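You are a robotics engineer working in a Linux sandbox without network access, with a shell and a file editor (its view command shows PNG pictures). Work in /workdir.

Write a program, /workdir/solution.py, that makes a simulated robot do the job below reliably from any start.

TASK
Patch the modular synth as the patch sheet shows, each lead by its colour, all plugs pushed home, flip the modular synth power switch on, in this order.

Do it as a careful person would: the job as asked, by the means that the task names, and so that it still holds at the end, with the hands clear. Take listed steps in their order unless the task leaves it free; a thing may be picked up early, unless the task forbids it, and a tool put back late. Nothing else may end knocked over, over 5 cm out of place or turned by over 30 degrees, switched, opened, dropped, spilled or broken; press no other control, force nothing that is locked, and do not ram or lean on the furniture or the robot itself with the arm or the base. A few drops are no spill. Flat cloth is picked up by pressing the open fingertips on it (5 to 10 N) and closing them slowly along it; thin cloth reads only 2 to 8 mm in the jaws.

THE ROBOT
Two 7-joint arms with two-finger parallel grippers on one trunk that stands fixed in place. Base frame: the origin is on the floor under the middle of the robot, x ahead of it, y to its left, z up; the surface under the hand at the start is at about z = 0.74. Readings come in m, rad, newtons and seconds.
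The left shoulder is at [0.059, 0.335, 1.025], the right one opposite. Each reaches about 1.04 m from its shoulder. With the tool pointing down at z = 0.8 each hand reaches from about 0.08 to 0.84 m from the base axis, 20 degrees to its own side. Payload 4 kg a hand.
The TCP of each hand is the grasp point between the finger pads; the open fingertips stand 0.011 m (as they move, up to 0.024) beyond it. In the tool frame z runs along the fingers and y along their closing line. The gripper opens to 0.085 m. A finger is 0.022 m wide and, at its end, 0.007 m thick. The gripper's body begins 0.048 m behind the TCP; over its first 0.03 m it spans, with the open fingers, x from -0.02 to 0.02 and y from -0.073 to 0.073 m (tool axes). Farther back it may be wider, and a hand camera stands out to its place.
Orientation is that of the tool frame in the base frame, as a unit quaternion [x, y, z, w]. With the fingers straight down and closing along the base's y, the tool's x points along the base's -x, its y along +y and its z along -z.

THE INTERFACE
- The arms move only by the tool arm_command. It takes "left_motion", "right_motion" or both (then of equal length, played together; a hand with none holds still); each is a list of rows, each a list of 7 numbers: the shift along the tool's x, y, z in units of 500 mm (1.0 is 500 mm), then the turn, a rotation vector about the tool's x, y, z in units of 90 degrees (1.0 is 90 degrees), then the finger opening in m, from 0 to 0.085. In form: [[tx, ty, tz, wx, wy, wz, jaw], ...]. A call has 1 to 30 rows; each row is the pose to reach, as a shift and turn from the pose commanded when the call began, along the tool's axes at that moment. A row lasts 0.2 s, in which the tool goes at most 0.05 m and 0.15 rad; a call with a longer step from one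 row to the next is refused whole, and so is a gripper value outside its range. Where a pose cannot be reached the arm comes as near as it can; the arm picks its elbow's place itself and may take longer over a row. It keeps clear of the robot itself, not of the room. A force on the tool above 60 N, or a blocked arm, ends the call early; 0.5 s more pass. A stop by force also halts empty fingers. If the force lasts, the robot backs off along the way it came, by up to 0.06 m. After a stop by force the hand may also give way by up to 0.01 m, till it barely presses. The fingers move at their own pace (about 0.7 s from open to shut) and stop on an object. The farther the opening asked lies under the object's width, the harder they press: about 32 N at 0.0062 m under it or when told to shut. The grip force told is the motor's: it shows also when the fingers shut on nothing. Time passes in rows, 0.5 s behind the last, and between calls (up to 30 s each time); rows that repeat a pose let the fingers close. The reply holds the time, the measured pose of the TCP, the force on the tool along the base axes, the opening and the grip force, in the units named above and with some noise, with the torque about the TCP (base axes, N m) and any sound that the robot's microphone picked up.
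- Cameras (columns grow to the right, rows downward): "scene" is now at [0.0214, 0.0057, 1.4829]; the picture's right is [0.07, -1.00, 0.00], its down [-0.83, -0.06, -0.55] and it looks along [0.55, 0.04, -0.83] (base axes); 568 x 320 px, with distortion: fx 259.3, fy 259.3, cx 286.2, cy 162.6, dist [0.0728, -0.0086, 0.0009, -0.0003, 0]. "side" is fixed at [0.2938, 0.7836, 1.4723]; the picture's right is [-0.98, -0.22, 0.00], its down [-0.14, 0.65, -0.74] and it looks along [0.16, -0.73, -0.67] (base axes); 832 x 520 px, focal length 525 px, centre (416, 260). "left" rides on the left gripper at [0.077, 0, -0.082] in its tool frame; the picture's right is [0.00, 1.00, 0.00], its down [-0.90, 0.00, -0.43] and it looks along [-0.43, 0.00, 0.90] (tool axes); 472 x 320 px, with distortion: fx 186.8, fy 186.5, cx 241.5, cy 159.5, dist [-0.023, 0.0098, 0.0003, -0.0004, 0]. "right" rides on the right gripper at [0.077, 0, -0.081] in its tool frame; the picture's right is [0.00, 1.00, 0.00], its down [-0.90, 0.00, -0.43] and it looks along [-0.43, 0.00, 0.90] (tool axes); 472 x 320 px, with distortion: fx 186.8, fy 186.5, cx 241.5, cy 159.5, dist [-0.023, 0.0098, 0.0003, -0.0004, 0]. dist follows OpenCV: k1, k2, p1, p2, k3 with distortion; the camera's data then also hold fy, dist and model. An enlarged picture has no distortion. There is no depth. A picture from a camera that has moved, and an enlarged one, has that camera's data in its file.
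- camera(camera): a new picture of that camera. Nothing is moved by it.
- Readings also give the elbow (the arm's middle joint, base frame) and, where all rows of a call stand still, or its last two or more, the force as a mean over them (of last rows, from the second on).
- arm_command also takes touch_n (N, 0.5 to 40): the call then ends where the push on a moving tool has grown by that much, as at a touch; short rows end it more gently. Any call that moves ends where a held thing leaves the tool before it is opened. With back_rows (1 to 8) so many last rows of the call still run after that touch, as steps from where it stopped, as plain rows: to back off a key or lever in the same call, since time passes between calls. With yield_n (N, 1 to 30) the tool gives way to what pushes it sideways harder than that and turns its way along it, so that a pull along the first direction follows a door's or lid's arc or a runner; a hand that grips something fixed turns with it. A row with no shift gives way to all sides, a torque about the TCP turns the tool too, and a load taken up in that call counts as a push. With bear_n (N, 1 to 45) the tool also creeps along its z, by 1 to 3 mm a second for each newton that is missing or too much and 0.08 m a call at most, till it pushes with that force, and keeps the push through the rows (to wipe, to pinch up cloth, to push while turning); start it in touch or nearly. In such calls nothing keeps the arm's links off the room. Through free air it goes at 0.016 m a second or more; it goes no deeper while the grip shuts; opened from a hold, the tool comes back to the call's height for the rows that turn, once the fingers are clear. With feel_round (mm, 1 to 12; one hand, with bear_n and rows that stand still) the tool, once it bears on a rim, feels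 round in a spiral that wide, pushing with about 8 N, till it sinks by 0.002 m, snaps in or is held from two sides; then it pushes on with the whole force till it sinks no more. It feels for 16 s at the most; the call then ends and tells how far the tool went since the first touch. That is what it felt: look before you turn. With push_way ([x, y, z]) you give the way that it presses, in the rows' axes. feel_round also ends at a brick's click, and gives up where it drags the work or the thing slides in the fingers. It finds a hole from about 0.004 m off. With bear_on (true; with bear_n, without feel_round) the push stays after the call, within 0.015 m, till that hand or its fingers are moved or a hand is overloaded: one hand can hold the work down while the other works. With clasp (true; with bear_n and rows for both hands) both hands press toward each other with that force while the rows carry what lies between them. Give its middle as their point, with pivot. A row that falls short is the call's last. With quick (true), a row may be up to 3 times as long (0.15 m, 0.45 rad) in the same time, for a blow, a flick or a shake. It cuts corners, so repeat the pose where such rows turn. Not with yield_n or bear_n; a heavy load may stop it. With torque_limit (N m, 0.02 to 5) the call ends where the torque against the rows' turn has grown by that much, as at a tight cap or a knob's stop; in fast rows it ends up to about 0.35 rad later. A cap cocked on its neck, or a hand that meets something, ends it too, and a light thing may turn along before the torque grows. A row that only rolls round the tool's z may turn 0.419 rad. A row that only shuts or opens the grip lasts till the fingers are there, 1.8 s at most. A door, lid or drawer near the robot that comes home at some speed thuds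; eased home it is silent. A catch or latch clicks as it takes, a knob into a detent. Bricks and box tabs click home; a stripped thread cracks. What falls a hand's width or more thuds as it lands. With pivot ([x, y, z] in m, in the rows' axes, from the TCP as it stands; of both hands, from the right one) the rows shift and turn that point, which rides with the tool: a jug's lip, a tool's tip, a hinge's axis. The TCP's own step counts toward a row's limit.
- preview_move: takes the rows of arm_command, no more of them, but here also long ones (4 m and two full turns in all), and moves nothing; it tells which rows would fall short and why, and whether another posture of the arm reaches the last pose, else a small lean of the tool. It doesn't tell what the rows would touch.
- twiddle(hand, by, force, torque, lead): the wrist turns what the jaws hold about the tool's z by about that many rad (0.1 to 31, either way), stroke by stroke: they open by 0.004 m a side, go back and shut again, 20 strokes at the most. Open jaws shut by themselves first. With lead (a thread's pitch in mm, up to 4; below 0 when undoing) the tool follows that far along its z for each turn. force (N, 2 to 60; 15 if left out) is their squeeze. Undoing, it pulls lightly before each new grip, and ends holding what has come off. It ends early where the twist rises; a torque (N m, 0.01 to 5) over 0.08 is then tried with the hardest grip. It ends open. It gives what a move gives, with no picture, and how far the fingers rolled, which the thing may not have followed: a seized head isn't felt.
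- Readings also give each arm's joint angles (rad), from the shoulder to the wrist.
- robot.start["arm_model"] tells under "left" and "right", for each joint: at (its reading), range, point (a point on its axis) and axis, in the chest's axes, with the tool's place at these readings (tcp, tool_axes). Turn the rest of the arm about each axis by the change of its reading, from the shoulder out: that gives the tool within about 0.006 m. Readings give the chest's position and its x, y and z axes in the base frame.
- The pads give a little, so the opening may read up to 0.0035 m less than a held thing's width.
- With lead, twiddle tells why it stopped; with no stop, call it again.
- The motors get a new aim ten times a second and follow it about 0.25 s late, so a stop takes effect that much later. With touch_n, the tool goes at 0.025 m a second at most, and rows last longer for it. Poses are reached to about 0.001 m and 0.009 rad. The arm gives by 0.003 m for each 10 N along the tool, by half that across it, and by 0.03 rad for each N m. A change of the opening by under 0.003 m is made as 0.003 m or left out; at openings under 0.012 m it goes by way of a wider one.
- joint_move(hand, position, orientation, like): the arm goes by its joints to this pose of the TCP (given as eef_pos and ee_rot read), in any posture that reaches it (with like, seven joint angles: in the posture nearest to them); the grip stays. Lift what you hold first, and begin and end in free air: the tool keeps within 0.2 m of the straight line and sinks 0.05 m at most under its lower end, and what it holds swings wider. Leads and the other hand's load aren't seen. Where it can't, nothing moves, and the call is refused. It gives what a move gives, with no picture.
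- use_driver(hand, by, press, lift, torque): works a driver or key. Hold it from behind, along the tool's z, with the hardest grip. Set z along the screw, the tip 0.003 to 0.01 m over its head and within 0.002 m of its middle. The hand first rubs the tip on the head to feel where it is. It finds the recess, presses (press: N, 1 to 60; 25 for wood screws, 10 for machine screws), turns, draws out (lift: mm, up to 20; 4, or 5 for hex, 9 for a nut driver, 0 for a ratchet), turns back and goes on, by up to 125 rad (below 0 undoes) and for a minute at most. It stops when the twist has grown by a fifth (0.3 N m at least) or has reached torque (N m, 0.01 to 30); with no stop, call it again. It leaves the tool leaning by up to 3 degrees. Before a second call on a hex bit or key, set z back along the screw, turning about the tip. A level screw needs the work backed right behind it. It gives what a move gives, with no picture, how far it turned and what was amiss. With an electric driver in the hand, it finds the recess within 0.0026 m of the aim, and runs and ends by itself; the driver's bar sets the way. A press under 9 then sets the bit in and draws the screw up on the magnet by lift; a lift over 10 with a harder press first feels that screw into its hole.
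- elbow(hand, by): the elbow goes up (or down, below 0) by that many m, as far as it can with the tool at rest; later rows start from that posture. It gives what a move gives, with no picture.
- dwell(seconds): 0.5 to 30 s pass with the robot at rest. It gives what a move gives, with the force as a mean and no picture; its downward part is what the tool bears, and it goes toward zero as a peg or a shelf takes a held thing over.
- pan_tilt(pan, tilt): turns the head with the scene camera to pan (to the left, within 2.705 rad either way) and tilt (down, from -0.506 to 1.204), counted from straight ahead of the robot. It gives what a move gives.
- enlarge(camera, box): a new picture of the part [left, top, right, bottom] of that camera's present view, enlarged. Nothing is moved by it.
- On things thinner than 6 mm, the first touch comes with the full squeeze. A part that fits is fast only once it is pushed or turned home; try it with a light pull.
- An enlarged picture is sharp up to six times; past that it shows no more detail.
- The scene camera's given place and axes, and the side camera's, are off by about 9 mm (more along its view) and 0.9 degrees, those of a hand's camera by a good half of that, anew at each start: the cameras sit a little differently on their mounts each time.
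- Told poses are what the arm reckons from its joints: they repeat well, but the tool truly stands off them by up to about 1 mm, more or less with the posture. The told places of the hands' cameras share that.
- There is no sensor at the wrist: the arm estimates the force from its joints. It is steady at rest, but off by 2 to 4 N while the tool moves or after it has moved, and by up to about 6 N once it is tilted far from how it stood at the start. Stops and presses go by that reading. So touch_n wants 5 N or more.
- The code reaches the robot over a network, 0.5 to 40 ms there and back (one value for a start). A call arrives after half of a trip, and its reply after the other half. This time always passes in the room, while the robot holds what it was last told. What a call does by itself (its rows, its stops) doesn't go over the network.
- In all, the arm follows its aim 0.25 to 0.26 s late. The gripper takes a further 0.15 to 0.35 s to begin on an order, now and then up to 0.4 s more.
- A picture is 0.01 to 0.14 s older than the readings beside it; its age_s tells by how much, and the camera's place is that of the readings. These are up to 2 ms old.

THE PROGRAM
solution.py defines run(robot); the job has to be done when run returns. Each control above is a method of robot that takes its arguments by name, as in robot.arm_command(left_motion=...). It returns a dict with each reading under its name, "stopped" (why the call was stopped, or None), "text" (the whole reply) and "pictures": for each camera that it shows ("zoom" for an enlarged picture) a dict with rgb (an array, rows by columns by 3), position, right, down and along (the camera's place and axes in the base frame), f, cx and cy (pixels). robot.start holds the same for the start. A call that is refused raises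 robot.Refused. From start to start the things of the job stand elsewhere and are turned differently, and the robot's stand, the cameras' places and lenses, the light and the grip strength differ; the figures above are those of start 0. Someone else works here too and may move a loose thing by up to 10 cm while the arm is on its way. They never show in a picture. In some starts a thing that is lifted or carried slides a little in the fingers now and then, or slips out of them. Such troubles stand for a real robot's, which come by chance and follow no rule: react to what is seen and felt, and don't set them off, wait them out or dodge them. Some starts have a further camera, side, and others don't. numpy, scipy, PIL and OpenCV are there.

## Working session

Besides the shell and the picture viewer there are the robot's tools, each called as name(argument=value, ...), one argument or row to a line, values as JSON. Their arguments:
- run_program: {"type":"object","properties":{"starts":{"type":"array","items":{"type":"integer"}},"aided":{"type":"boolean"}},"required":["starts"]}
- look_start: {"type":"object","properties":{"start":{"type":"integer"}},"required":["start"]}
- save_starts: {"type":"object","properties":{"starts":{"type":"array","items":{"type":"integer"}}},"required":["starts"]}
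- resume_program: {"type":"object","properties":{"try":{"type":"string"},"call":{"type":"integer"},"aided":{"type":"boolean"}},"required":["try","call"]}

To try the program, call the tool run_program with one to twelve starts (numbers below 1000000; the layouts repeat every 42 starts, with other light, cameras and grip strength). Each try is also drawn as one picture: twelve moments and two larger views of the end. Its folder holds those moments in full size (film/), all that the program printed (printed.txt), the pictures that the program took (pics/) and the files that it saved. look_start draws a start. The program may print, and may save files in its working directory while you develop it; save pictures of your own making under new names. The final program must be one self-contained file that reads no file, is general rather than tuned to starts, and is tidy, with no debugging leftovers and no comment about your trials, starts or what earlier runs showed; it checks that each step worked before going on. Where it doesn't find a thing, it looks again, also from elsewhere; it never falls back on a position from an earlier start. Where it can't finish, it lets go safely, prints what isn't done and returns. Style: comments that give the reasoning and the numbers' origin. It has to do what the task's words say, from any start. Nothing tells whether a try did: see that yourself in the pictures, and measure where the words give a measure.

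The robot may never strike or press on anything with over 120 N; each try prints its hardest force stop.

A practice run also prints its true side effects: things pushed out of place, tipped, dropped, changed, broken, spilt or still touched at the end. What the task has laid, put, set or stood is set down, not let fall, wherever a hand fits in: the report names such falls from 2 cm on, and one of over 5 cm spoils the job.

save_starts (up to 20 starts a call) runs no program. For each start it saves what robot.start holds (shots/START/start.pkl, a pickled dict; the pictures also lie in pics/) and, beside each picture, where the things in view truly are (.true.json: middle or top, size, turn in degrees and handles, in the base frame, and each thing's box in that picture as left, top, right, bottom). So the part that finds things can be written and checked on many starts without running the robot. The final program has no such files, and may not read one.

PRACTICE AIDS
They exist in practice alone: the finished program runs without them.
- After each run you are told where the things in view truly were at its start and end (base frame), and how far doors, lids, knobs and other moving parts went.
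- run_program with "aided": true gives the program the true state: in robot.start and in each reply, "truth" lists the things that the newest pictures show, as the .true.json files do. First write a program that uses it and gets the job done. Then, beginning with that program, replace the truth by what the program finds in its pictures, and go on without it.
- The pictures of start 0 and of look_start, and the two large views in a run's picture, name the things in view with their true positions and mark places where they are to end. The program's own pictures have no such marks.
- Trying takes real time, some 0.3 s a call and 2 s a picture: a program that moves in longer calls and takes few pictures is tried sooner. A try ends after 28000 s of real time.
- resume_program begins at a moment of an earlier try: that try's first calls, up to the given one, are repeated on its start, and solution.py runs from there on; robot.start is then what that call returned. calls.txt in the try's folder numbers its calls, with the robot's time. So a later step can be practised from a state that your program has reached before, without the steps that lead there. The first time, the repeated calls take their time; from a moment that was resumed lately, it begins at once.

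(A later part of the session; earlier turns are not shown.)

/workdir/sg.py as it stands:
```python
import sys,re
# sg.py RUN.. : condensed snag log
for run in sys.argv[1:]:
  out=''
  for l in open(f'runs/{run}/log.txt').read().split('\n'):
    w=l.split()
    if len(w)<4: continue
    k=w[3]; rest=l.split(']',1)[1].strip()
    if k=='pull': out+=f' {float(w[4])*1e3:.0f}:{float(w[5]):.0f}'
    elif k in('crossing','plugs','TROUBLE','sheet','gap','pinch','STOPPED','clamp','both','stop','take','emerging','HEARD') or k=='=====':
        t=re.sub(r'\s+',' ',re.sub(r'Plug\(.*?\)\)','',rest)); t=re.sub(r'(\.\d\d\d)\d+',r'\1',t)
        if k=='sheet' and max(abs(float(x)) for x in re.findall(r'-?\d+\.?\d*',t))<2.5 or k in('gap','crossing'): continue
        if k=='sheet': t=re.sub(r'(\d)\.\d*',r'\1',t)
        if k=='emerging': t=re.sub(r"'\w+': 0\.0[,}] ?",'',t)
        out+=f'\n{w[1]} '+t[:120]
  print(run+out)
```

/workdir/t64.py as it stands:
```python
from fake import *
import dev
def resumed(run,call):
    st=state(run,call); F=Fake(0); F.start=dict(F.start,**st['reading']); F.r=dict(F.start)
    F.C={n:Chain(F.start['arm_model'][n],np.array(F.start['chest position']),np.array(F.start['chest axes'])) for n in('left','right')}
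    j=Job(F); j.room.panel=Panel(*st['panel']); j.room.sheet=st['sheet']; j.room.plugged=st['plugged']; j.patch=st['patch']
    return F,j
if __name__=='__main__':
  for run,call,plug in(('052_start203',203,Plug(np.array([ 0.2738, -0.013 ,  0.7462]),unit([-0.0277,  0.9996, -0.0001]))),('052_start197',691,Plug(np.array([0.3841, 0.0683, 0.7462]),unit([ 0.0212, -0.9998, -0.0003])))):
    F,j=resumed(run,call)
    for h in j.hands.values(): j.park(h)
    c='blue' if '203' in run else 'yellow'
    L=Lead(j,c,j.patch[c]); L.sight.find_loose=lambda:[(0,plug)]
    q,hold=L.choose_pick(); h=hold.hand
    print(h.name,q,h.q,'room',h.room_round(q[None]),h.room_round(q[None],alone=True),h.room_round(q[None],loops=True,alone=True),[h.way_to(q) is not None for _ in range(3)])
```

```bash
cd /workdir && python sg.py 056_start3 056_start23 056_start38 | cut -c1-260
```

```text
056_start3
c43 emerging {'blue': 0.2, 'red': 0.62, 'pink': 1.0}
c48 plugs ['pink'] [ 0.032 -0.035 0.002] [-0.259 0.046 0.002] 0.033 0.075 0.231
c49 take left 9.543 [-0.000 -0.000 -1. ] -0.55 0.034 [ 0.301 0.383 -0.872]
c75 plugs ['pink'] [ 0.028 -0.044 0.002] [0.127 0.012 0.002] 0.032 0.075 0.164
c76 TROUBLE the lead under the stand cannot be reached
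c85 plugs ['pink'] [ 0.028 -0.044 0.002] [0.127 0.012 0.002] 0.032 0.075 0.164
c86 TROUBLE the lead under the stand cannot be reached
c95 plugs ['pink'] [ 0.027 -0.044 0.002] [0.126 0.012 0.002] 0.032 0.075 0.164
c96 take left 9.195 [ 0.252 -0.153 -0.955] 0 0.022 [ 0.292 -0.040 -0.955]
c120 sheet [-11 -2 0] 2
c122 plugs ['pink'] [ 0.026 -0.040 0.002] [ 0.132 -0.011 0.002] 0.031 0.072 0.169
c123 take left 8.015 [ 0.274 -0.109 -0.955] 0 0.022 [ 0.294 -0.025 -0.955]
c147 sheet [-14 -3 -0] 3
c149 plugs ['pink'] [ 0.136 -0.042 0.002] [ 0.023 -0.045 0.002] 0.03 0.176 0.071
c149 TROUBLE the lead under the stand cannot be reached
c158 plugs ['pink'] [ 0.136 -0.042 0.002] [ 0.023 -0.045 0.002] 0.03 0.176 0.071
c158 TROUBLE the lead under the stand cannot be reached
c167 plugs ['pink'] [ 0.136 -0.042 0.002] [ 0.023 -0.045 0.002] 0.03 0.176 0.071
c167 TROUBLE the lead under the stand cannot be reached
c176 plugs ['pink'] [ 0.136 -0.042 0.002] [ 0.023 -0.045 0.002] 0.03 0.176 0.071
c176 TROUBLE the lead under the stand cannot be reached
c184 ===== green
c194 emerging {'red': 0.46, 'pink': 1.0}
c252 HEARD : snap
c272 HEARD : snap
c278 ===== blue
c290 emerging {'red': 0.45, 'pink': 1.0}
c350 HEARD : snap
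c373 HEARD : snap
c379 ===== purple
c391 emerging {'red': 0.42, 'pink': 1.0}
c450 HEARD : snap
c474 HEARD : snap
c479 ===== red
c492 emerging {'red': 0.44, 'pink': 1.0}
c574 HEARD : snap
c594 HEARD : snap
c599 ===== pink
c599 ===== orange
c612 emerging {'red': 0.44, 'pink': 1.0}
c699 HEARD : snap
c723 HEARD : snap
c727 ===== yellow
c741 emerging {'red': 0.48, 'pink': 1.0}
c813 HEARD : snap
c837 HEARD : snap
c855 ===== pink
c864 ===== pink
056_start23
c43 emerging {'red': 0.43, 'pink': 1.0}
c46 plugs ['pink'] [ 0.116 -0.079 0.002] [-0.162 0.038 0.002] 0.087 0.218 0.085
c46 take right 17.416 [ 0.288 -0.065 -0.955] 0 0.022 [ 0.294 0.026 -0.955]
c65 sheet [ 2 3 -0] -0
c73 pinch 0.004 [-2.1 0.9 0.3] [ 0.038 -0.953 -0.299] 1:8 3:11 7:19 14:20 22:21 31:24 38:27 47:28 56:30 64:28 69:32 73:32 79:32
c105 sheet [ 12 -17 0] 6
c108 plugs ['pink'] [ 0.039 -0.078 0.002] [-0.208 0.087 0.002] 0.094 0.155 0.144
c109 take left 8.902 [ 0.000 0.000 -1. ] -0.3 0.028 [ 0.157 0.459 -0.874]
c137 sheet [-1 -3 0] 0
c139 plugs ['pink'] [ 0.042 -0.077 0.002] [ 0.039 -0.001 0.002] 0.088 0.151 0.128
c139 TROUBLE the lead under the stand cannot be reached
c148 plugs ['pink'] [ 0.042 -0.077 0.002] [ 0.039 -0.001 0.002] 0.088 0.151 0.128
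c148 TROUBLE the lead under the stand cannot be reached
c157 plugs ['pink'] [ 0.042 -0.077 0.002] [ 0.039 -0.001 0.002] 0.088 0.151 0.128
c157 TROUBLE the lead under the stand cannot be reached
c166 plugs ['pink'] [ 0.042 -0.077 0.002] [ 0.039 -0.001 0.002] 0.088 0.151 0.128
c166 TROUBLE the lead under the stand cannot be reached
c175 plugs ['pink'] [ 0.042 -0.077 0.002] [ 0.039 -0.001 0.002] 0.088 0.151 0.128
c175 TROUBLE the lead under the stand cannot be reached
c184 plugs ['pink'] [ 0.042 -0.077 0.002] [ 0.039 -0.001 0.002] 0.088 0.151 0.128
c184 TROUBLE the lead under the stand cannot be reached
c193 plugs ['pink'] [ 0.042 -0.077 0.002] [ 0.039 -0.001 0.002] 0.088 0.151 0.128
c193 TROUBLE the lead under the stand cannot be reached
c201 ===== green
c211 emerging {'red': 0.33, 'pink': 1.0}
c269 HEARD : snap
c287 HEARD : snap
c294 ===== blue
c306 emerging {'red': 0.36, 'pink': 1.0}
c367 HEARD : snap
c389 HEARD : snap
c395 ===== purple
c408 emerging {'red': 0.43, 'pink': 1.0}
c464 HEARD : snap
c490 HEARD : snap
c495 ===== red
c508 emerging {'red': 0.42, 'pink': 1.0}
c567 HEARD : snap
c589 HEARD : snap
c595 ===== pink
c595 ===== orange
c608 emerging {'red': 0.41, 'pink': 1.0}
c671 HEARD : snap
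c696 HEARD : snap
c701 ===== yellow
c715 emerging {'red': 0.43, 'pink': 1.0}
c775 HEARD : snap
c798 HEARD : snap
c816 ===== pink
c825 ===== pink
056_start38
c43 emerging {'purple': 1.0, 'pink': 0.81}
c47 plugs ['purple'] [ 0.036 -0.021 0.002] [-0.256 0.056 0.002] 0.046 0.085 0.218
c48 take left 3.29 [ 0. 0.000 -1. ] 0 0.022 [-0. 0. -1.]
c75 plugs ['purple'] [ 0.035 -0.019 0.002] [0.123 0.025 0.002] 0.046 0.083 0.175
c75 take left 19.608 [-0. -0.000 -1. ] 0 0.022 [-0.002 -0.422 -0.906]
c93 stop 9.001 [ 0.677 0.461 -0.573] 6:5 10:8 12:16 25:15 26:21 47:14 49:20 70:16 72:22 74:27 81:30 112:17
c133 sheet [-7 15 -0] -8
c135 plugs ['purple'] [0.105 0.024 0.002] [0.008 0.102 0.002] 0.048 0.156 0.123
c136 take left 1.066 [ 0. -0. -1.] 0 0.022 [-0. 0. -1.]
c145 TROUBLE the fingers missed the plug
c157 plugs ['purple'] [0.104 0.024 0.002] [0.010 0.100 0.002] 0.048 0.156 0.121
c158 take left 1.022 [ 0.000 -0.000 -1. ] 0 0.022 [-0. 0. -1.]
c167 TROUBLE the fingers missed the plug
c179 plugs ['purple'] [0.104 0.024 0.002] [0.012 0.100 0.002] 0.048 0.155 0.122
c180 take left 0.991 [ 0. -0. -1.] 0 0.022 [-0. 0. -1.]
c189 TROUBLE the fingers missed the plug
c201 plugs ['purple'] [0.104 0.024 0.002] [0.013 0.100 0.002] 0.048 0.155 0.122
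c202 take left 0.989 [ 0.000 -0.000 -1. ] 0 0.022 [-0. 0. -1.]
c211 TROUBLE the fingers missed the plug
c223 plugs ['purple'] [0.104 0.024 0.002] [0.014 0.099 0.002] 0.048 0.155 0.122
c224 take left 1.000 [ 0.000 -0.000 -1. ] 0 0.022 [-0. 0. -1.]
c233 TROUBLE the fingers missed the plug
c245 plugs ['purple'] [0.104 0.024 0.002] [0.015 0.099 0.002] 0.048 0.155 0.121
c246 take left 0.988 [ 0.000 -0.000 -1. ] 0 0.022 [-0. 0. -1.]
c255 TROUBLE the fingers missed the plug
c267 plugs ['purple'] [0.104 0.024 0.002] [0.017 0.098 0.002] 0.048 0.155 0.121
c268 take left 0.976 [ 0.000 -0.000 -1. ] 0 0.022 [-0. 0. -1.]
c277 TROUBLE the fingers missed the plug
c289 ===== green
c299 emerging {'blue': 0.59, 'purple': 1.0, 'pink': 0.74}
c357 HEARD : snap
c377 HEARD : snap
c382 ===== blue
c394 emerging {'blue': 0.59, 'purple': 0.99, 'pink': 0.77}
c454 HEARD : snap
c473 HEARD : snap
c478 ===== purple
c478 ===== red
c490 emerging {'blue': 0.6, 'purple': 0.99, 'pink': 0.75}
c549 HEARD : snap
c568 HEARD : snap
c574 ===== pink
c586 emerging {'blue': 0.59, 'purple': 0.98, 'pink': 0.75}
c592 emerging {'blue': 0.6, 'purple': 0.98, 'pink': 0.76}
c605 TROUBLE a plug of the lead under the stand is not to be seen
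c629 TROUBLE a plug of the lead under the stand is not to be seen
c653 TROUBLE a plug of the lead under the stand is not to be seen
c677 TROUBLE a plug of the lead under the stand is not to be seen
c701 TROUBLE a plug of the lead under the stand is not to be seen
c725 TROUBLE a plug of the lead under the stand is not to be seen
c749 TROUBLE a plug of the lead under the stand is not to be seen
c773 TROUBLE a plug of the lead under the stand is not to be seen
c797 TROUBLE a plug of the lead under the stand is not to be seen
c809 TROUBLE the lead was caught under the sheet's stand
c812 ===== orange
c822 emerging {'blue': 0.6, 'purple': 0.99, 'pink': 0.76}
c880 HEARD : snap
c899 HEARD : snap
c906 ===== yellow
c918 emerging {'blue': 0.59, 'purple': 0.99, 'pink': 0.76}
c987 HEARD : snap
c1013 HEARD : snap
c1030 ===== purple
c1030 ===== pink
c1039 ===== purple
c1039 ===== pink
```

```bash
cd /workdir && for s in 8 19 199 35 11; do python sm.py 056_start$s | cut -c1-700; done
```

```text
056_start8
green  297s c198: pickL89s catch |L a4.0 a0.4 h9.0* F12/5 |R a2.2 h9.1* F17/5
blue   404s c296: pickL89s catch |R a1.4 h9.9* F20/6 |L  STOPPED stopped (left hand): the held thing left the tool;  !c374f19] the right arm was stopped (stop HEARD : pop F-12/3 catch |R a1.0 h9.8* F21/6 |L a4.1 a0.1 h9.9* F19/6
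purple 638s c473: pickL89s catch |R a0.3 h9.7* F19/5 |L a0.9 a0.3 h9.1* F17/6
red    761s c576: pickR89s catch SWAP catch |R a0.3 h9.4* F11/4 |L a1.7 a0.6 h9.0* F10/4
pink   906s c702: pickL89s catch |R a0.6 h9.3* F17/5 |L a1.3 a0.6 h9.8* F16/6
orange 1027s c802: pickR89s catch |R a1.2 h8.9* F18/5 |L a0.5 h9.2* F20/7
yellow 1152s c903: pickL89s catch |L a2.1 a0.2 h9.4* F14/5 |R a1.6 h9.1* F14/5 HEARD : click F5/3  LAMP ['scene', 'left', 'right'] [np.float32(1.231884), np.f  END True Counter({'snap': 15, 'pop': 1, 'click': 1})
056_start19  STOPPED stopped in row 5 (right hand): the arm was blocked 
green  488s c346: pickL89s catch |L a1.1 a0.7 h8.8* F10/4 |R a2.0 h8.9* F16/5
blue   590s c440: pickL89s catch SWAP catch |R a2.7 a0.6 h9.4* F13/5 |L a2.8 a1.7 h10.5 F33/6 HEARD : pop F-15/4 catch |R a3.6 a0.5 h9.5 F29/5 SHOULDER F4/7 !c659f37] the plug does not go home !c675f39] the dangling plug is not to be  !c685f41] the dangling plug is not to be  !c694f43] the dangling plug is not to be  !c703f45] the dangling plug is not to be  !c712f47] the dangling plug is not to be  catch |R a1.0 h9.9* F15/5 |L a3.4 a3.1 a1.5 h9.9 F33/5 HEARD : pop F-16/3 catch |L a4.6 a12.7 a6.2 a2.0 h9.3 F32/6 SHOULDER* F16/6 |R a0.3 a1.3 h10.0* F21/6
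purple 1175s c916: pickL89s catch |R a3.4 a0.9 h12.0 FELT h3.8 F24/4 SHOULDER* F16/4 |L a3.5 a0.4 h10.0* F23/7
red    1332s c1042: pickR89s catch SWAP catch |R a1.3 h8.7* F10/4 |L a2.0 a0.8 h8.7* F17/5
pink   1480s c1169: pickL89s catch |R a1.6 h8.9* F7/4 |L a1.9 a0.3 h10.6* F20/7
orange 1606s c1273: pickR89s catch |R a1.7 h9.4* F18/5 |L a0.1 h9.9* F20/6
yellow 1721s c1371: !c1371f125] the left hand has no clear way pickL89s catch |L a2.7 a0.7 h8.3* F9/4 |R a8.6 a1.3 h18.3 FELT h20.9 !c1486f146] the pin does not find the jack |R a30.6 a0.8 h9.7 F6/1 SHOULDER* F24/8 HEARD : click F2/3  LAMP ['scene', 'left', 'right'] [np.float32(1.4155844), np.  END True Counter({'snap': 16, 'pop': 2, 'click': 1})
056_start199 !c46f0] the lead under the stand cannot !c56f0] the lead under the stand cannot !c66f0] the lead under the stand cannot !c76f0] the lead under the stand cannot !c86f0] the lead under the stand cannot !c96f0] the lead under the stand cannot !c106f0] the lead under the stand cannot !c116f0] the lead under the stand cannot !c126f0] the lead under the stand cannot
green  136s c134: pickR89s catch |L a0.8 h12.0 FELT h2.9* F17/2 |R a2.5 a0.4 h9.6* F15/5
blue   264s c232: pickL89s catch SWAP catch |R a4.1 a0.7 h8.6* F10/4 |L a0.6 h9.2* F17/5
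purple 419s c358: pickL89s catch SWAP catch |R a0.6 h8.1* F11/4 |L a0.4 h8.9* F15/6
red    561s c480: pickR89s catch !c541f51] the dangling plug is not to be  catch SWAP catch |R a2.5 h10.0* F19/5 |L a4.5 a1.1 h12.2 FELT h10.9 !c643f69] the pin does not find the jack HEARD : pop F-18/4 SWAP catch |R a0.7 h9.2* F18/5 |L a4.8 a18.5 !c735f83] the hand is hindered over the j HEARD : pop F-17/4 !c750f84] the hands cannot trade heights !c756f86] the hands cannot bring the lead !c759f87] the hands cannot trade heights !c765f89] the hands cannot bring the lead
pink   959s c783:
orange 960s c784: pickR89s catch SWAP catch |R a1.0 h9.3* F22/6 |L a2.2 a1.8 h10.7* F13/6
yellow 1105s c910: !c910f106] the left hand has no clear way pickR89s catch |L a2.4 a0.6 h9.1* F16/4 |R a2.9 a1.5 h8.4* F9/4
red    1254s c1037: pickL89s HEARD : thud catch |R a7.0 a0.7 h13.3 FELT h2.7 !c1108f135] the pin does not find the jack |R a6.4 a6.1 a8.4 a2.8 h9.2* F25/6 |L a1.6 a2.8 a3.4 a5.5 h14.1 FELT h12.7 !c1169f148] the pin does not find the jack HEARD : pop |L !c1185f148] the synth is not where it was |L !c1203f148] the synth is not where it was |L !c1220f148] the synth is not where it was |L a4.3 !c1243f149] the hand is hindered over the j !c1252f149] the fingers missed the plug  STRUCK (4, 1) []
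red    1528s c1274: !c1286f149] no hand can get at the lead pickR89s catch SWAP catch  STOPPED stopped (left hand): the held thing left the tool;  !c1379f170] the plug slipped from the left  !c1393f172] the dangling plug is not to be  !c1403f174] the dangling plug is not to be  !c1413f176] the dangling plug cannot be rea !c1422f178] the dangling plug cannot be rea !c1432f180] the dangling plug cannot be rea
pink   1734s c1444:  END False Counter({'snap': 13, 'pop': 3})
056_start35
green  125s c76: pickL89s catch |L a2.6 h8.4* F10/4 |R a2.2 h9.3* F16/6
blue   228s c170: pickR89s catch |R a0.3 h9.7* F11/5 |L a0.9 h9.3* F20/5
purple 340s c264: pickL89s catch SWAP catch |R a1.6 a0.6 h9.6* F20/7 |L a1.9 h9.2* F11/4
red    485s c391: pickR89s catch |R a1.5 h9.9* F15/5 |L a4.9 a0.2 h11.4 FELT h3.0* F18/3
pink   618s c494: pickL89s catch |R a0.1 h9.7* F8/5 |L a2.4 h9.3* F8/4
orange 741s c594: pickR89s catch |R a0.4 h9.5* F5/4 |L a1.4 h9.0* F13/4
yellow 859s c692: pickL89s catch |L a8.8 a6.4 a1.0 a0.3 h12.8 FELT h4.5* F14/3 |R a2.3 a0.4 h9.6* F20/8 HEARD : click F2/4  LAMP ['scene', 'left', 'right'] [np.float32(1.1284404), np.  END True Counter({'snap': 14, 'click': 1})
056_start11
green  216s c136: pickL89s catch SWAP catch |L a1.5 h11.8 FELT h4.0* F15/4 |R a2.4 h9.4* F15/5
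blue   352s c258: pickL89s catch SWAP catch |R a1.6 h13.1 FELT h2.8* F11/3 |L a1.4 h8.4* F9/4
purple 517s c387: pickL89s catch |R a0.4 h9.8* F25/7 |L a0.8 h9.3* F14/5
red    631s c486: pickR89s catch |R a1.2 h8.6* F9/4 |L a1.0 h9.6* F20/6
pink   759s c588: pickL89s catch |R a1.4 h9.3* F7/4 |L a2.2 a0.8 h9.9* F14/5
orange 882s c690: pickR89s catch |R a0.5 h8.5* F11/4 |L a0.8 h9.4* F13/5
yellow 1005s c790: pickL89s catch |L a6.1 a8.5 a0.2 h9.4* F16/5 |R a1.4 h9.9* F19/6 HEARD : click F4/4  LAMP ['scene', 'left', 'right'] [np.float32(1.3841962), np.  END True Counter({'snap': 14, 'click': 1})
```

```bash
cd /workdir && python sg.py 056_start199 | head -12; grep -n "" runs/056_start199/log.txt | sed -n 1,5p | cut -c1-200; cat lk.py cp.py td.py
```

```text
056_start199
c43 emerging {'red': 0.01, 'purple': 1.0, 'pink': 0.87}
c45 plugs ['pink'] [-0.094 0.015 0.002] [0.206 0.022 0.002] 0.005 0.091 0.212
c46 TROUBLE the lead under the stand cannot be reached
c55 plugs ['pink'] [-0.094 0.015 0.002] [0.206 0.022 0.002] 0.005 0.091 0.213
c56 TROUBLE the lead under the stand cannot be reached
c65 plugs ['pink'] [-0.094 0.015 0.002] [0.206 0.022 0.002] 0.005 0.091 0.212
c66 TROUBLE the lead under the stand cannot be reached
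c75 plugs ['pink'] [-0.094 0.015 0.002] [0.206 0.022 0.002] 0.005 0.091 0.213
c76 TROUBLE the lead under the stand cannot be reached
c85 plugs ['pink'] [-0.094 0.015 0.002] [0.206 0.022 0.002] 0.005 0.091 0.212
c86 TROUBLE the lead under the stand cannot be reached
1:[74s c36 f0] calibrated [0.413  0.0118 0.8007] -0.0582 0.8439 1.0 {'left': array([ 4.4932,  1.3248,  8.7218, 13.7263,  2.0907, 15.1485]), 'right': array([ -2.1641,  -3.2836,   5.353 , -11.1273,  -7.
2:[78s c42 f0] sheet [ 0.0005  0.0004 -0.0009] -0.0007
3:[78s c43 f0] emerging {'yellow': 0.0, 'green': 0.0, 'blue': 0.0, 'red': 0.01, 'purple': 1.0, 'orange': 0.0, 'pink': 0.87}
4:[78s c44 f0] crossing ['pink'] 0.005
5:[78s c45 f0] plugs ['pink'] [-0.0947  0.0153  0.0024] [0.2066 0.0228 0.0024] 0.005 0.0912 0.2129
from dev import *
# lk.py RUN [cols] [last n]: all pictures a (resumed) run took
F=[f for f in pics(sys.argv[1]) if '000_' not in f]; cols=int(sys.argv[2]) if len(sys.argv)>2 else 4
if len(sys.argv)>3: F=F[-int(sys.argv[3]):]
W=1680//cols
tile([cv2.resize(cv2.imread(f),(W,W*5//8),interpolation=cv2.INTER_AREA) for f in F],cols,'v/a.png'); print(len(F))
from dev import *
# cp.py RUN cols c1 c2 ...: montage of the pictures taken at these calls (a-b = range)
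C=calls_of(sys.argv[1]); cols=int(sys.argv[2]); W=1680//cols
cs=[]
for a in sys.argv[3:]:
    if '-' in a:
        x,y=map(int,a.split('-')); cs+=[c for c in C if x<=c<=y]
    else: cs.append(int(a))
ims=[]
for c in cs:
    im=cv2.resize(cv2.imread(C[c]),(W,W*5//8),interpolation=cv2.INTER_AREA); cv2.putText(im,str(c),(5,20),0,0.7,(0,0,255),2); ims.append(im)
tile(ims,cols,'v/a.png'); print(cs)
from t64 import *
# td.py cols RUN:call:colour ... top-down views in the stand's corner frame (sheet refitted on the latest sheet zoom)
def snag_at(run,call,colour):
    F,j=resumed(run,call); C=calls_of(run)
    L=[l for l in open(f'runs/{run}/log.txt') if l.split()[3:4]==['sheet'] and int(l.split()[1][1:])<=call]
    c=int(L[-1].split()[1][1:])
    sheet=find_sheet(vat(run,c-1,'scene'),j.room); j.room.sheet=fit_sheet(vat(run,c,'scene'),sheet)
    S=Snag.__new__(Snag); S.job,S.room=j,j.room; S.puller=j.hands['left']; S.stopper=j.hands['right']; S.colours=[colour]; S.depth=.03
    return S,vat(run,max(k for k in C if k<=call),'scene')
if __name__=='__main__':
  ims=[]
  for a in sys.argv[2:]:
    run,call,colour=a.split(':'); S,v=snag_at(run,int(call),colour)
    g=np.stack(np.broadcast_arrays(np.arange(.22,-.2,-.001),np.arange(-.14,.12,.001)[:,None],0),-1)
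    im=v.sample(S.place(g))[...,::-1].astype(np.uint8).copy(); m=v.sample(S.place(g),v.masks[colour])
    im[m>.5]=(0,255,0)
    im[140,:]//=2
    for o in(0,50,100): im[:,220-o]//=2
    cv2.putText(im,a,(5,15),0,.5,(255,255,255),1); ims.append(im)
  tile(ims,int(sys.argv[1]),'v/a.png')
```

View /workdir/runs/056_start199/film.png

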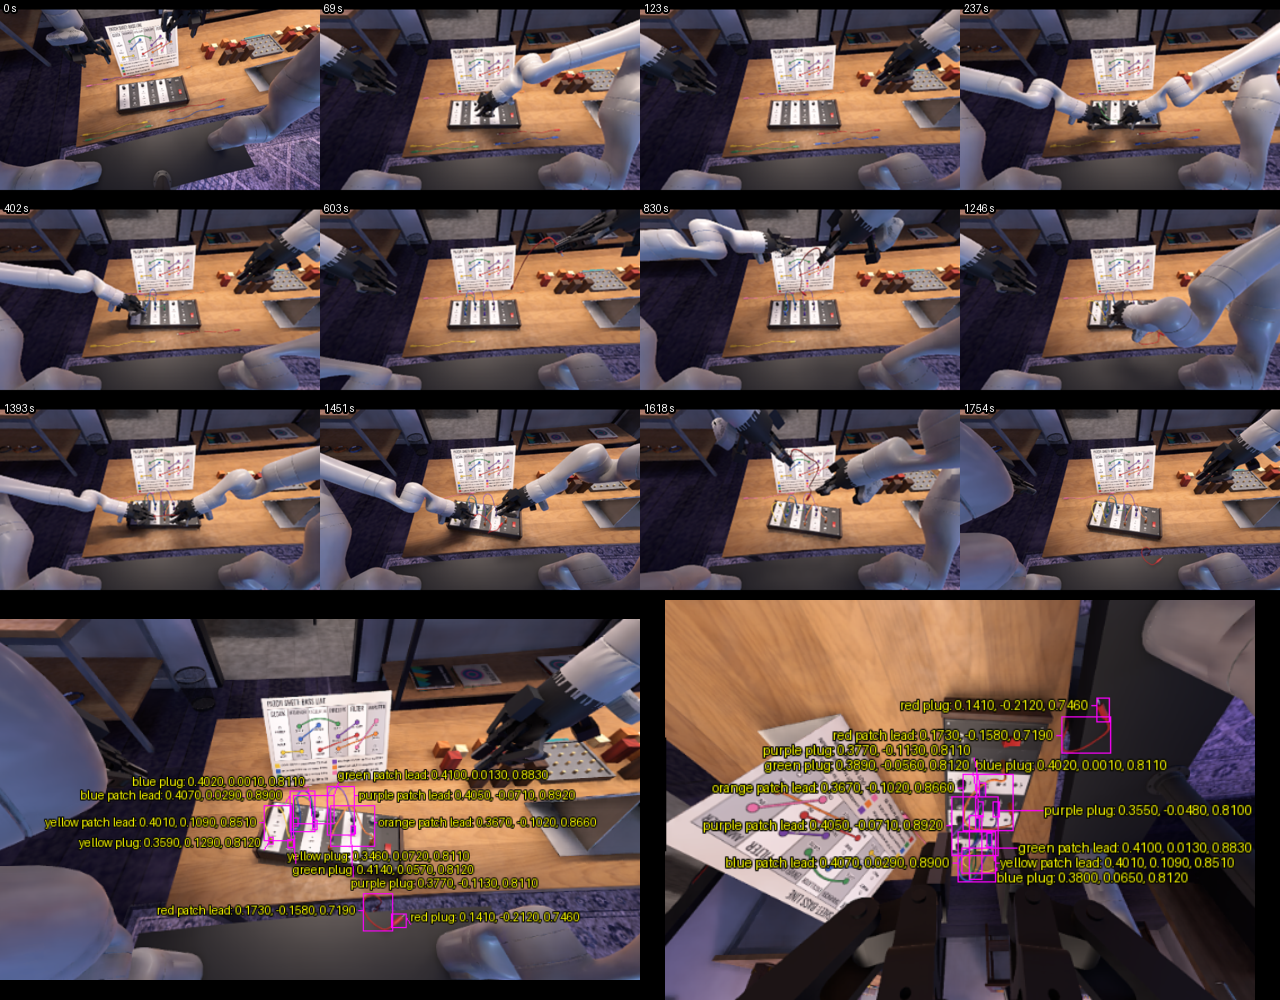

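```bash
cd /workdir && export OMP_NUM_THREADS=1 && sed -n 246,330p src/80_lead.py; awk '{c=substr($2,2)+0} c>=575 && c<=740' runs/056_start199/log.txt | cut -c1-210 | grep -v "push\|fit " | head -70
```

```text
            if len(hand.chain.postures(pose)):
                options.append((cost, [shifted(pose, (0.19 - w) * UP), pose]))
        return options

    def bring_both(self):
        """One plug to over its jack, the other hand to where it can watch. Gives the first hand."""
        for hand in sorted(self.jacks, key=lambda hand: self.jacks[hand][1]):
            for cost, poses, ahead in self.job.ranked(self.insertions(hand, hand.held))[:5]:
                if not hand.plan(poses, from_here=True, alone_from=0):
                    continue
                course = hand.plan(poses[:2], from_here=True, alone_from=0)[1]
                for _, post in self.job.ranked(self.watch_posts(hand.other, ahead))[:12]:
                    watch = hand.other.plan(post, from_here=True, alone_from=0)
                    if watch and self.move_in_turns((hand, hand.other), (course, watch[1])):
                        log("bring", hand.name, cost, ahead, self.room.panel.local(post[-1].p))
                        return hand
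        raise Trouble("the hands cannot bring the lead to its jacks")

    def bring_second(self, hand):
        _, _, (_, poses, ahead) = hand.best_plan(self.insertions(hand, hand.held), from_here=True, alone_from=0)
        course = hand.plan(poses[:2], from_here=True, alone_from=0)[1]
        watcher, outlines = hand.other, arm_outline(hand.chain, course, hand.gap)

        def makes_way(post):
            middles, radii = hand_outline(post.p[None], post.R[None], JAW_NARROW)
            return apart(*outlines, middles[0], radii).min() > 0.012

        posts = [(cost, post[1:]) for cost, post in self.watch_posts(watcher, ahead) if makes_way(post[1])]
        watch = watcher.best_plan(posts, from_here=True)
        log("second", hand.name, ahead, watch and self.room.panel.local(watch[2][1][-1].p))
        if watch:
            watcher.trace(watch[1])
        if not watch or hand.room_round(course).min() < 0:
            self.job.withdraw(watcher)
            self.job.park(watcher)
        hand.trace(course)

    # -- plugging it in

    def measure(self, hand):
        """Whether the hands' cameras show the held plug plainly, and that plug counted from its jack."""
        plain = self.sight.in_hand(hand, self.job.hands, self.mounts)
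        plug = hand.held.to_room(hand.pose)
        return plain, Plug(plug.foot - self.jack(hand), plug.axis)

    def line_up(self, hand):
        """The pin upright and 5 mm over the jack. A jack takes a pin that is 1.8 mm off, and a last correction
        of under 3 mm comes true to well within that. If other views of the plug have not helped, feel has to do."""
        for turn in range(4):
            plain, plug = self.measure(hand)
            log("align", plain, plug.at(PIN) * 1e3, plug.axis)
            if not (plain or turn or self.job.troubles > 2):
                raise Trouble("the held plug is not plain to see")
            if not hand.correct(pose_for(Plug(self.jack(hand) + (PIN + 0.005) * UP, -UP), hand.held, hand.pose.R[:, 2])):
                hand.nudge(0.015 * UP)
                raise Trouble("the hand is hindered over the jack")
            if norm(plug.at(PIN)[:2]) + BODY * norm(plug.axis[:2]) < 0.003:
                return

    def entered(self, hand):
        """The height of the plug's foot if its pin is 3 mm or more down the hole, not on the nut or tipped over; else None."""
        plug = self.measure(hand)[1]
        log("height", plug.foot * 1e3, plug.axis)
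        return plug.foot[2] if plug.foot[2] < PIN - 0.003 and norm(plug.foot[:2]) < 0.004 and norm(plug.axis[:2]) < 0.14 else None

    def insert(self, hand):
        """The jack's spring is heard to snap behind the pin's tip when the plug is home."""
        jack, snaps = self.jacks[hand], self.job.heard["snap"]
        self.mounts = self.job.survey.register()
        self.line_up(hand)
        hand.nudge(-0.011 * UP, touch_n=7)      # the first 6 mm of the jack take about 3 N
        height = self.entered(hand)
        if height is None:
            hand.slide(hand.aim, rest=4, bear_n=12, feel_round=5, push_way=(-UP @ hand.aim.R).tolist())
            log("felt", self.job.reading["stopped"])
            height = self.entered(hand)
        home = self.job.heard["snap"] > snaps
        if height is None and not home:
            hand.nudge(0.02 * UP)
            raise Trouble("the pin does not find the jack")
        self.room.plugged[jack] = self.colour
        # From about 21 N the plug slides in the pads, and the hand sinks further than it: keep that off the panel.
        spare = hand_room(self.room, [hand.pose], hand.gap, jack)[0] - 0.001
        if home or hand.drive(-UP, min(height + 0.004, spare), 26, "snap"):
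            self.job.home.add(jack)
[688s c576 f57] in_hand left 0.5185 [ 8.2075 -0.482  33.8529] 39.3348 0.0139 [34, 4] 0.0111
[688s c579 f58] in_air 0.8268 [ 0.3939 -0.0454  0.9774] [-0.2864 -0.0172 -0.958 ] [38, 38, 38]
[688s c579 f59] dangles [ 0.0068 -0.002   0.021 ]
[688s c579 f59] catch right 4.8154 [0.3146 0.9492 0.    ]
[696s c583 f59] in_air 0.8558 [ 0.3918 -0.0445  0.9766] [-0.2827 -0.0144 -0.9591] [38, 38]
[698s c586 f60] in_air 0.8497 [ 0.3919 -0.0445  0.9766] [-0.2842 -0.0125 -0.9587] [38, 38]
[703s c589 f61] gap 0.0111 33.7
[703s c591 f61] in_hand left 0.6018 [ 8.5603 -0.4546 33.7324] 39.7873 0.0157 [32, 4] 0.0111
[703s c593 f62] in_hand right 0.6499 [10.104   1.1638 36.1531] 39.5689 0.0005 [37, 12] 0.0111
[703s c594 f63] synth ['scene'] [ 0.0183  0.0035 -0.0301] 0.0 0.9896
[723s c603 f63] bring right 1.3586 [ 0.9983 -0.0582  0.    ] [ 0.016 -0.105  0.09 ]
[723s c605 f63] synth ['left', 'right'] [ 1.1155 -0.1568 -0.1129] 0.0022 0.8306
[723s c605 f63] registered left [ 0.2043  0.0396 -0.1126 -0.5745 -0.3158 -0.8785] 0.8909
[723s c605 f63] registered right [-0.2709  0.159  -0.7786 -0.6756  0.7865 -2.1986] 0.7857
[723s c607 f63] in_hand right 0.6708 [10.322   0.5619 34.322 ] 38.8196 0.0071 [7, 38] 0.0111
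[723s c607 f64] align True [-2.4394 -0.3484 17.0763] [ 0.0151  0.0045 -0.9999]
[726s c611 f64] in_hand right 0.6359 [10.9767  0.7798 34.0435] 39.7108 0.0084 [12, 36] 0.0111
[726s c611 f65] height [-0.3686  0.1543  9.9947] [-0.014  -0.0012 -0.9999]
[735s c616 f65] HEARD : snap
[738s c619 f65] second left [ 0.2044 -0.9789  0.    ] None
[759s c630 f65] synth ['left', 'right'] [-0.1267 -0.4059  0.0997] -0.0003 0.7126
[759s c630 f65] registered left [-0.1501 -0.381   0.102  -1.6529 -0.195  -0.2208] 0.6479
[759s c630 f65] registered right [-1.1462 -0.3694 -0.0279  0.5559 -1.5102 -0.5539] 0.7552
[759s c632 f65] in_hand left 0.5483 [ 5.8147 -0.6216 36.0833] 32.768 0.0123 [32, 11] 0.0111
[759s c632 f66] align True [ 0.6746 -4.44   16.3101] [ 0.0246 -0.1175 -0.9928]
[762s c635 f66] in_hand left 0.5837 [ 6.0029 -0.9424 35.7788] 30.2364 0.008 [34, 17] 0.0111
[762s c635 f67] align True [ 0.4226 -1.0679  4.5606] [ 0.0096 -0.0489 -0.9988]
[765s c639 f67] in_hand left 0.6098 [ 7.4123 -1.0718 35.5381] 42.3789 -0.0075 [34, 18] 0.0111
[765s c639 f68] height [-0.4448  1.0463 12.223 ] [-0.0611  0.2047 -0.9769]
[783s c640 f68] felt None
[783s c642 f68] in_hand left 0.6216 [11.3306 -0.7849 30.0009] 60.535 0.0116 [35, 9] 0.0111
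[783s c642 f69] height [-0.9992  1.7816 10.8582] [-0.1074  0.4938 -0.8629]
[785s c643 f69] TROUBLE the pin does not find the jack
[786s c645 f69] synth ['scene'] [-0.9538  0.6309 -0.013 ] -0.0021 0.6302
[795s c650 f69] gap 0.0111 33.4
[801s c654 f69] HEARD : pop
[803s c658 f69] in_hand left 0.6435 [11.8428 -0.6358 29.2323] 59.8022 0.012 [35, 10] 0.0111
[815s c665 f70] let dangle left 0.1
[824s c671 f70] in_hand right 0.6055 [11.9648  1.4261 37.8849] 40.1141 0.0124 [34, 10] 0.0111
[824s c674 f71] in_air 0.8076 [ 0.3974 -0.0475  0.9882] [ 0.089  -0.5489 -0.8311] [37, 38, 22]
[824s c674 f72] dangles [-0.0005  0.0045  0.0329]
[824s c674 f72] catch left 11.3249 [-0.1451 -0.9894  0.    ]
[835s c679 f72] in_air 0.697 [ 0.3993 -0.0444  0.9892] [ 0.1182 -0.5018 -0.8569] [29, 34]
[838s c682 f73] in_air 0.6995 [ 0.3997 -0.0461  0.9861] [ 0.1219 -0.4948 -0.8604] [30, 30]
[842s c685 f74] in_air 0.6991 [ 0.3993 -0.0443  0.9893] [ 0.1175 -0.4968 -0.8599] [29, 34]
[846s c688 f75] in_air 0.6993 [ 0.3997 -0.0464  0.9857] [ 0.1199 -0.5001 -0.8576] [33, 30]
[849s c691 f76] in_air 0.7048 [ 0.3997 -0.0464  0.986 ] [ 0.1178 -0.5044 -0.8554] [34, 30]
[854s c694 f77] gap 0.0111 33.8
[854s c696 f77] in_hand left 0.6636 [ 7.718  -0.2532 33.3745] 40.3722 0.0148 [35, 17] 0.0111
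[854s c698 f78] in_hand right 0.626 [11.8568  1.1727 38.0712] 39.4589 0.0019 [38, 9] 0.0111
[854s c699 f79] synth ['scene'] [-0.0142 -0.0688 -0.0251] 0.0001 0.9323
[869s c706 f79] bring right 1.8408 [0.0582 0.9983 0.    ] [ 0.016 -0.105  0.09 ]
[869s c708 f79] synth ['left', 'right'] [ 1.049  -0.3378 -0.0005] -0.0015 0.6258
[869s c708 f79] registered left [ 0.0004 -0.1654 -0.0633 -0.5845 -2.4354  0.2319] 0.8545
[869s c708 f79] registered right [-0.7017  0.3641 -1.0071  1.3366 -0.6562 -1.2659] 0.5312
[869s c710 f79] in_hand right 0.8381 [11.6054  0.464  36.2775] 38.5623 0.005 [26, 38] 0.0111
[869s c710 f80] align True [-0.2907 -0.6788 17.8152] [-0.0015  0.0141 -0.9999]
[872s c714 f80] in_hand right 0.8 [12.3642  0.3039 35.8648] 42.1493 -0.0039 [26, 37] 0.0111
[872s c714 f81] height [ 0.1211 -0.7466  9.2355] [ 0.0041 -0.0579 -0.9983]
[881s c719 f81] HEARD : snap
[885s c722 f81] second left [ 0.2007 -0.9797  0.    ] None
[894s c728 f81] synth ['left', 'right'] [ 0.0386 -0.0938  0.1071] 0.0025 0.7164
[894s c728 f81] registered left [-0.0987 -0.4583  0.2506 -1.5489 -0.4599 -0.2143] 0.6434
[894s c728 f81] registered right [-1.1076 -0.1948  0.0244  0.2091 -1.362  -0.4209] 0.7552
[894s c730 f81] in_hand left 0.5377 [ 3.9994 -0.8323 39.5358] 46.4071 0.0179 [34, 9] 0.0111
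[894s c730 f82] align True [-0.0394 -4.8219 14.1939] [-0.0207  0.1034 -0.9944]
[897s c733 f82] in_hand left 0.6568 [ 6.9093 -1.1374 32.3825] 99.8476 0.0549 [36, 29] 0.0111
[897s c733 f83] align True [-2.3065 18.3634 12.7895] [-0.1276  0.7913 -0.598 ]
[900s c735 f83] TROUBLE the hand is hindered over the jack
[901s c737 f83] synth ['scene'] [-0.4757  0.7458 -0.0225] -0.0049 0.724
```

```bash
cd /workdir && export OMP_NUM_THREADS=1 && python cp.py 056_start199 4 43-45 615-643 722-735
```

```text
[43, 44, 45, 629, 630, 631, 632, 634, 635, 638, 639, 641, 642, 727, 728, 729, 730, 732, 733]
```

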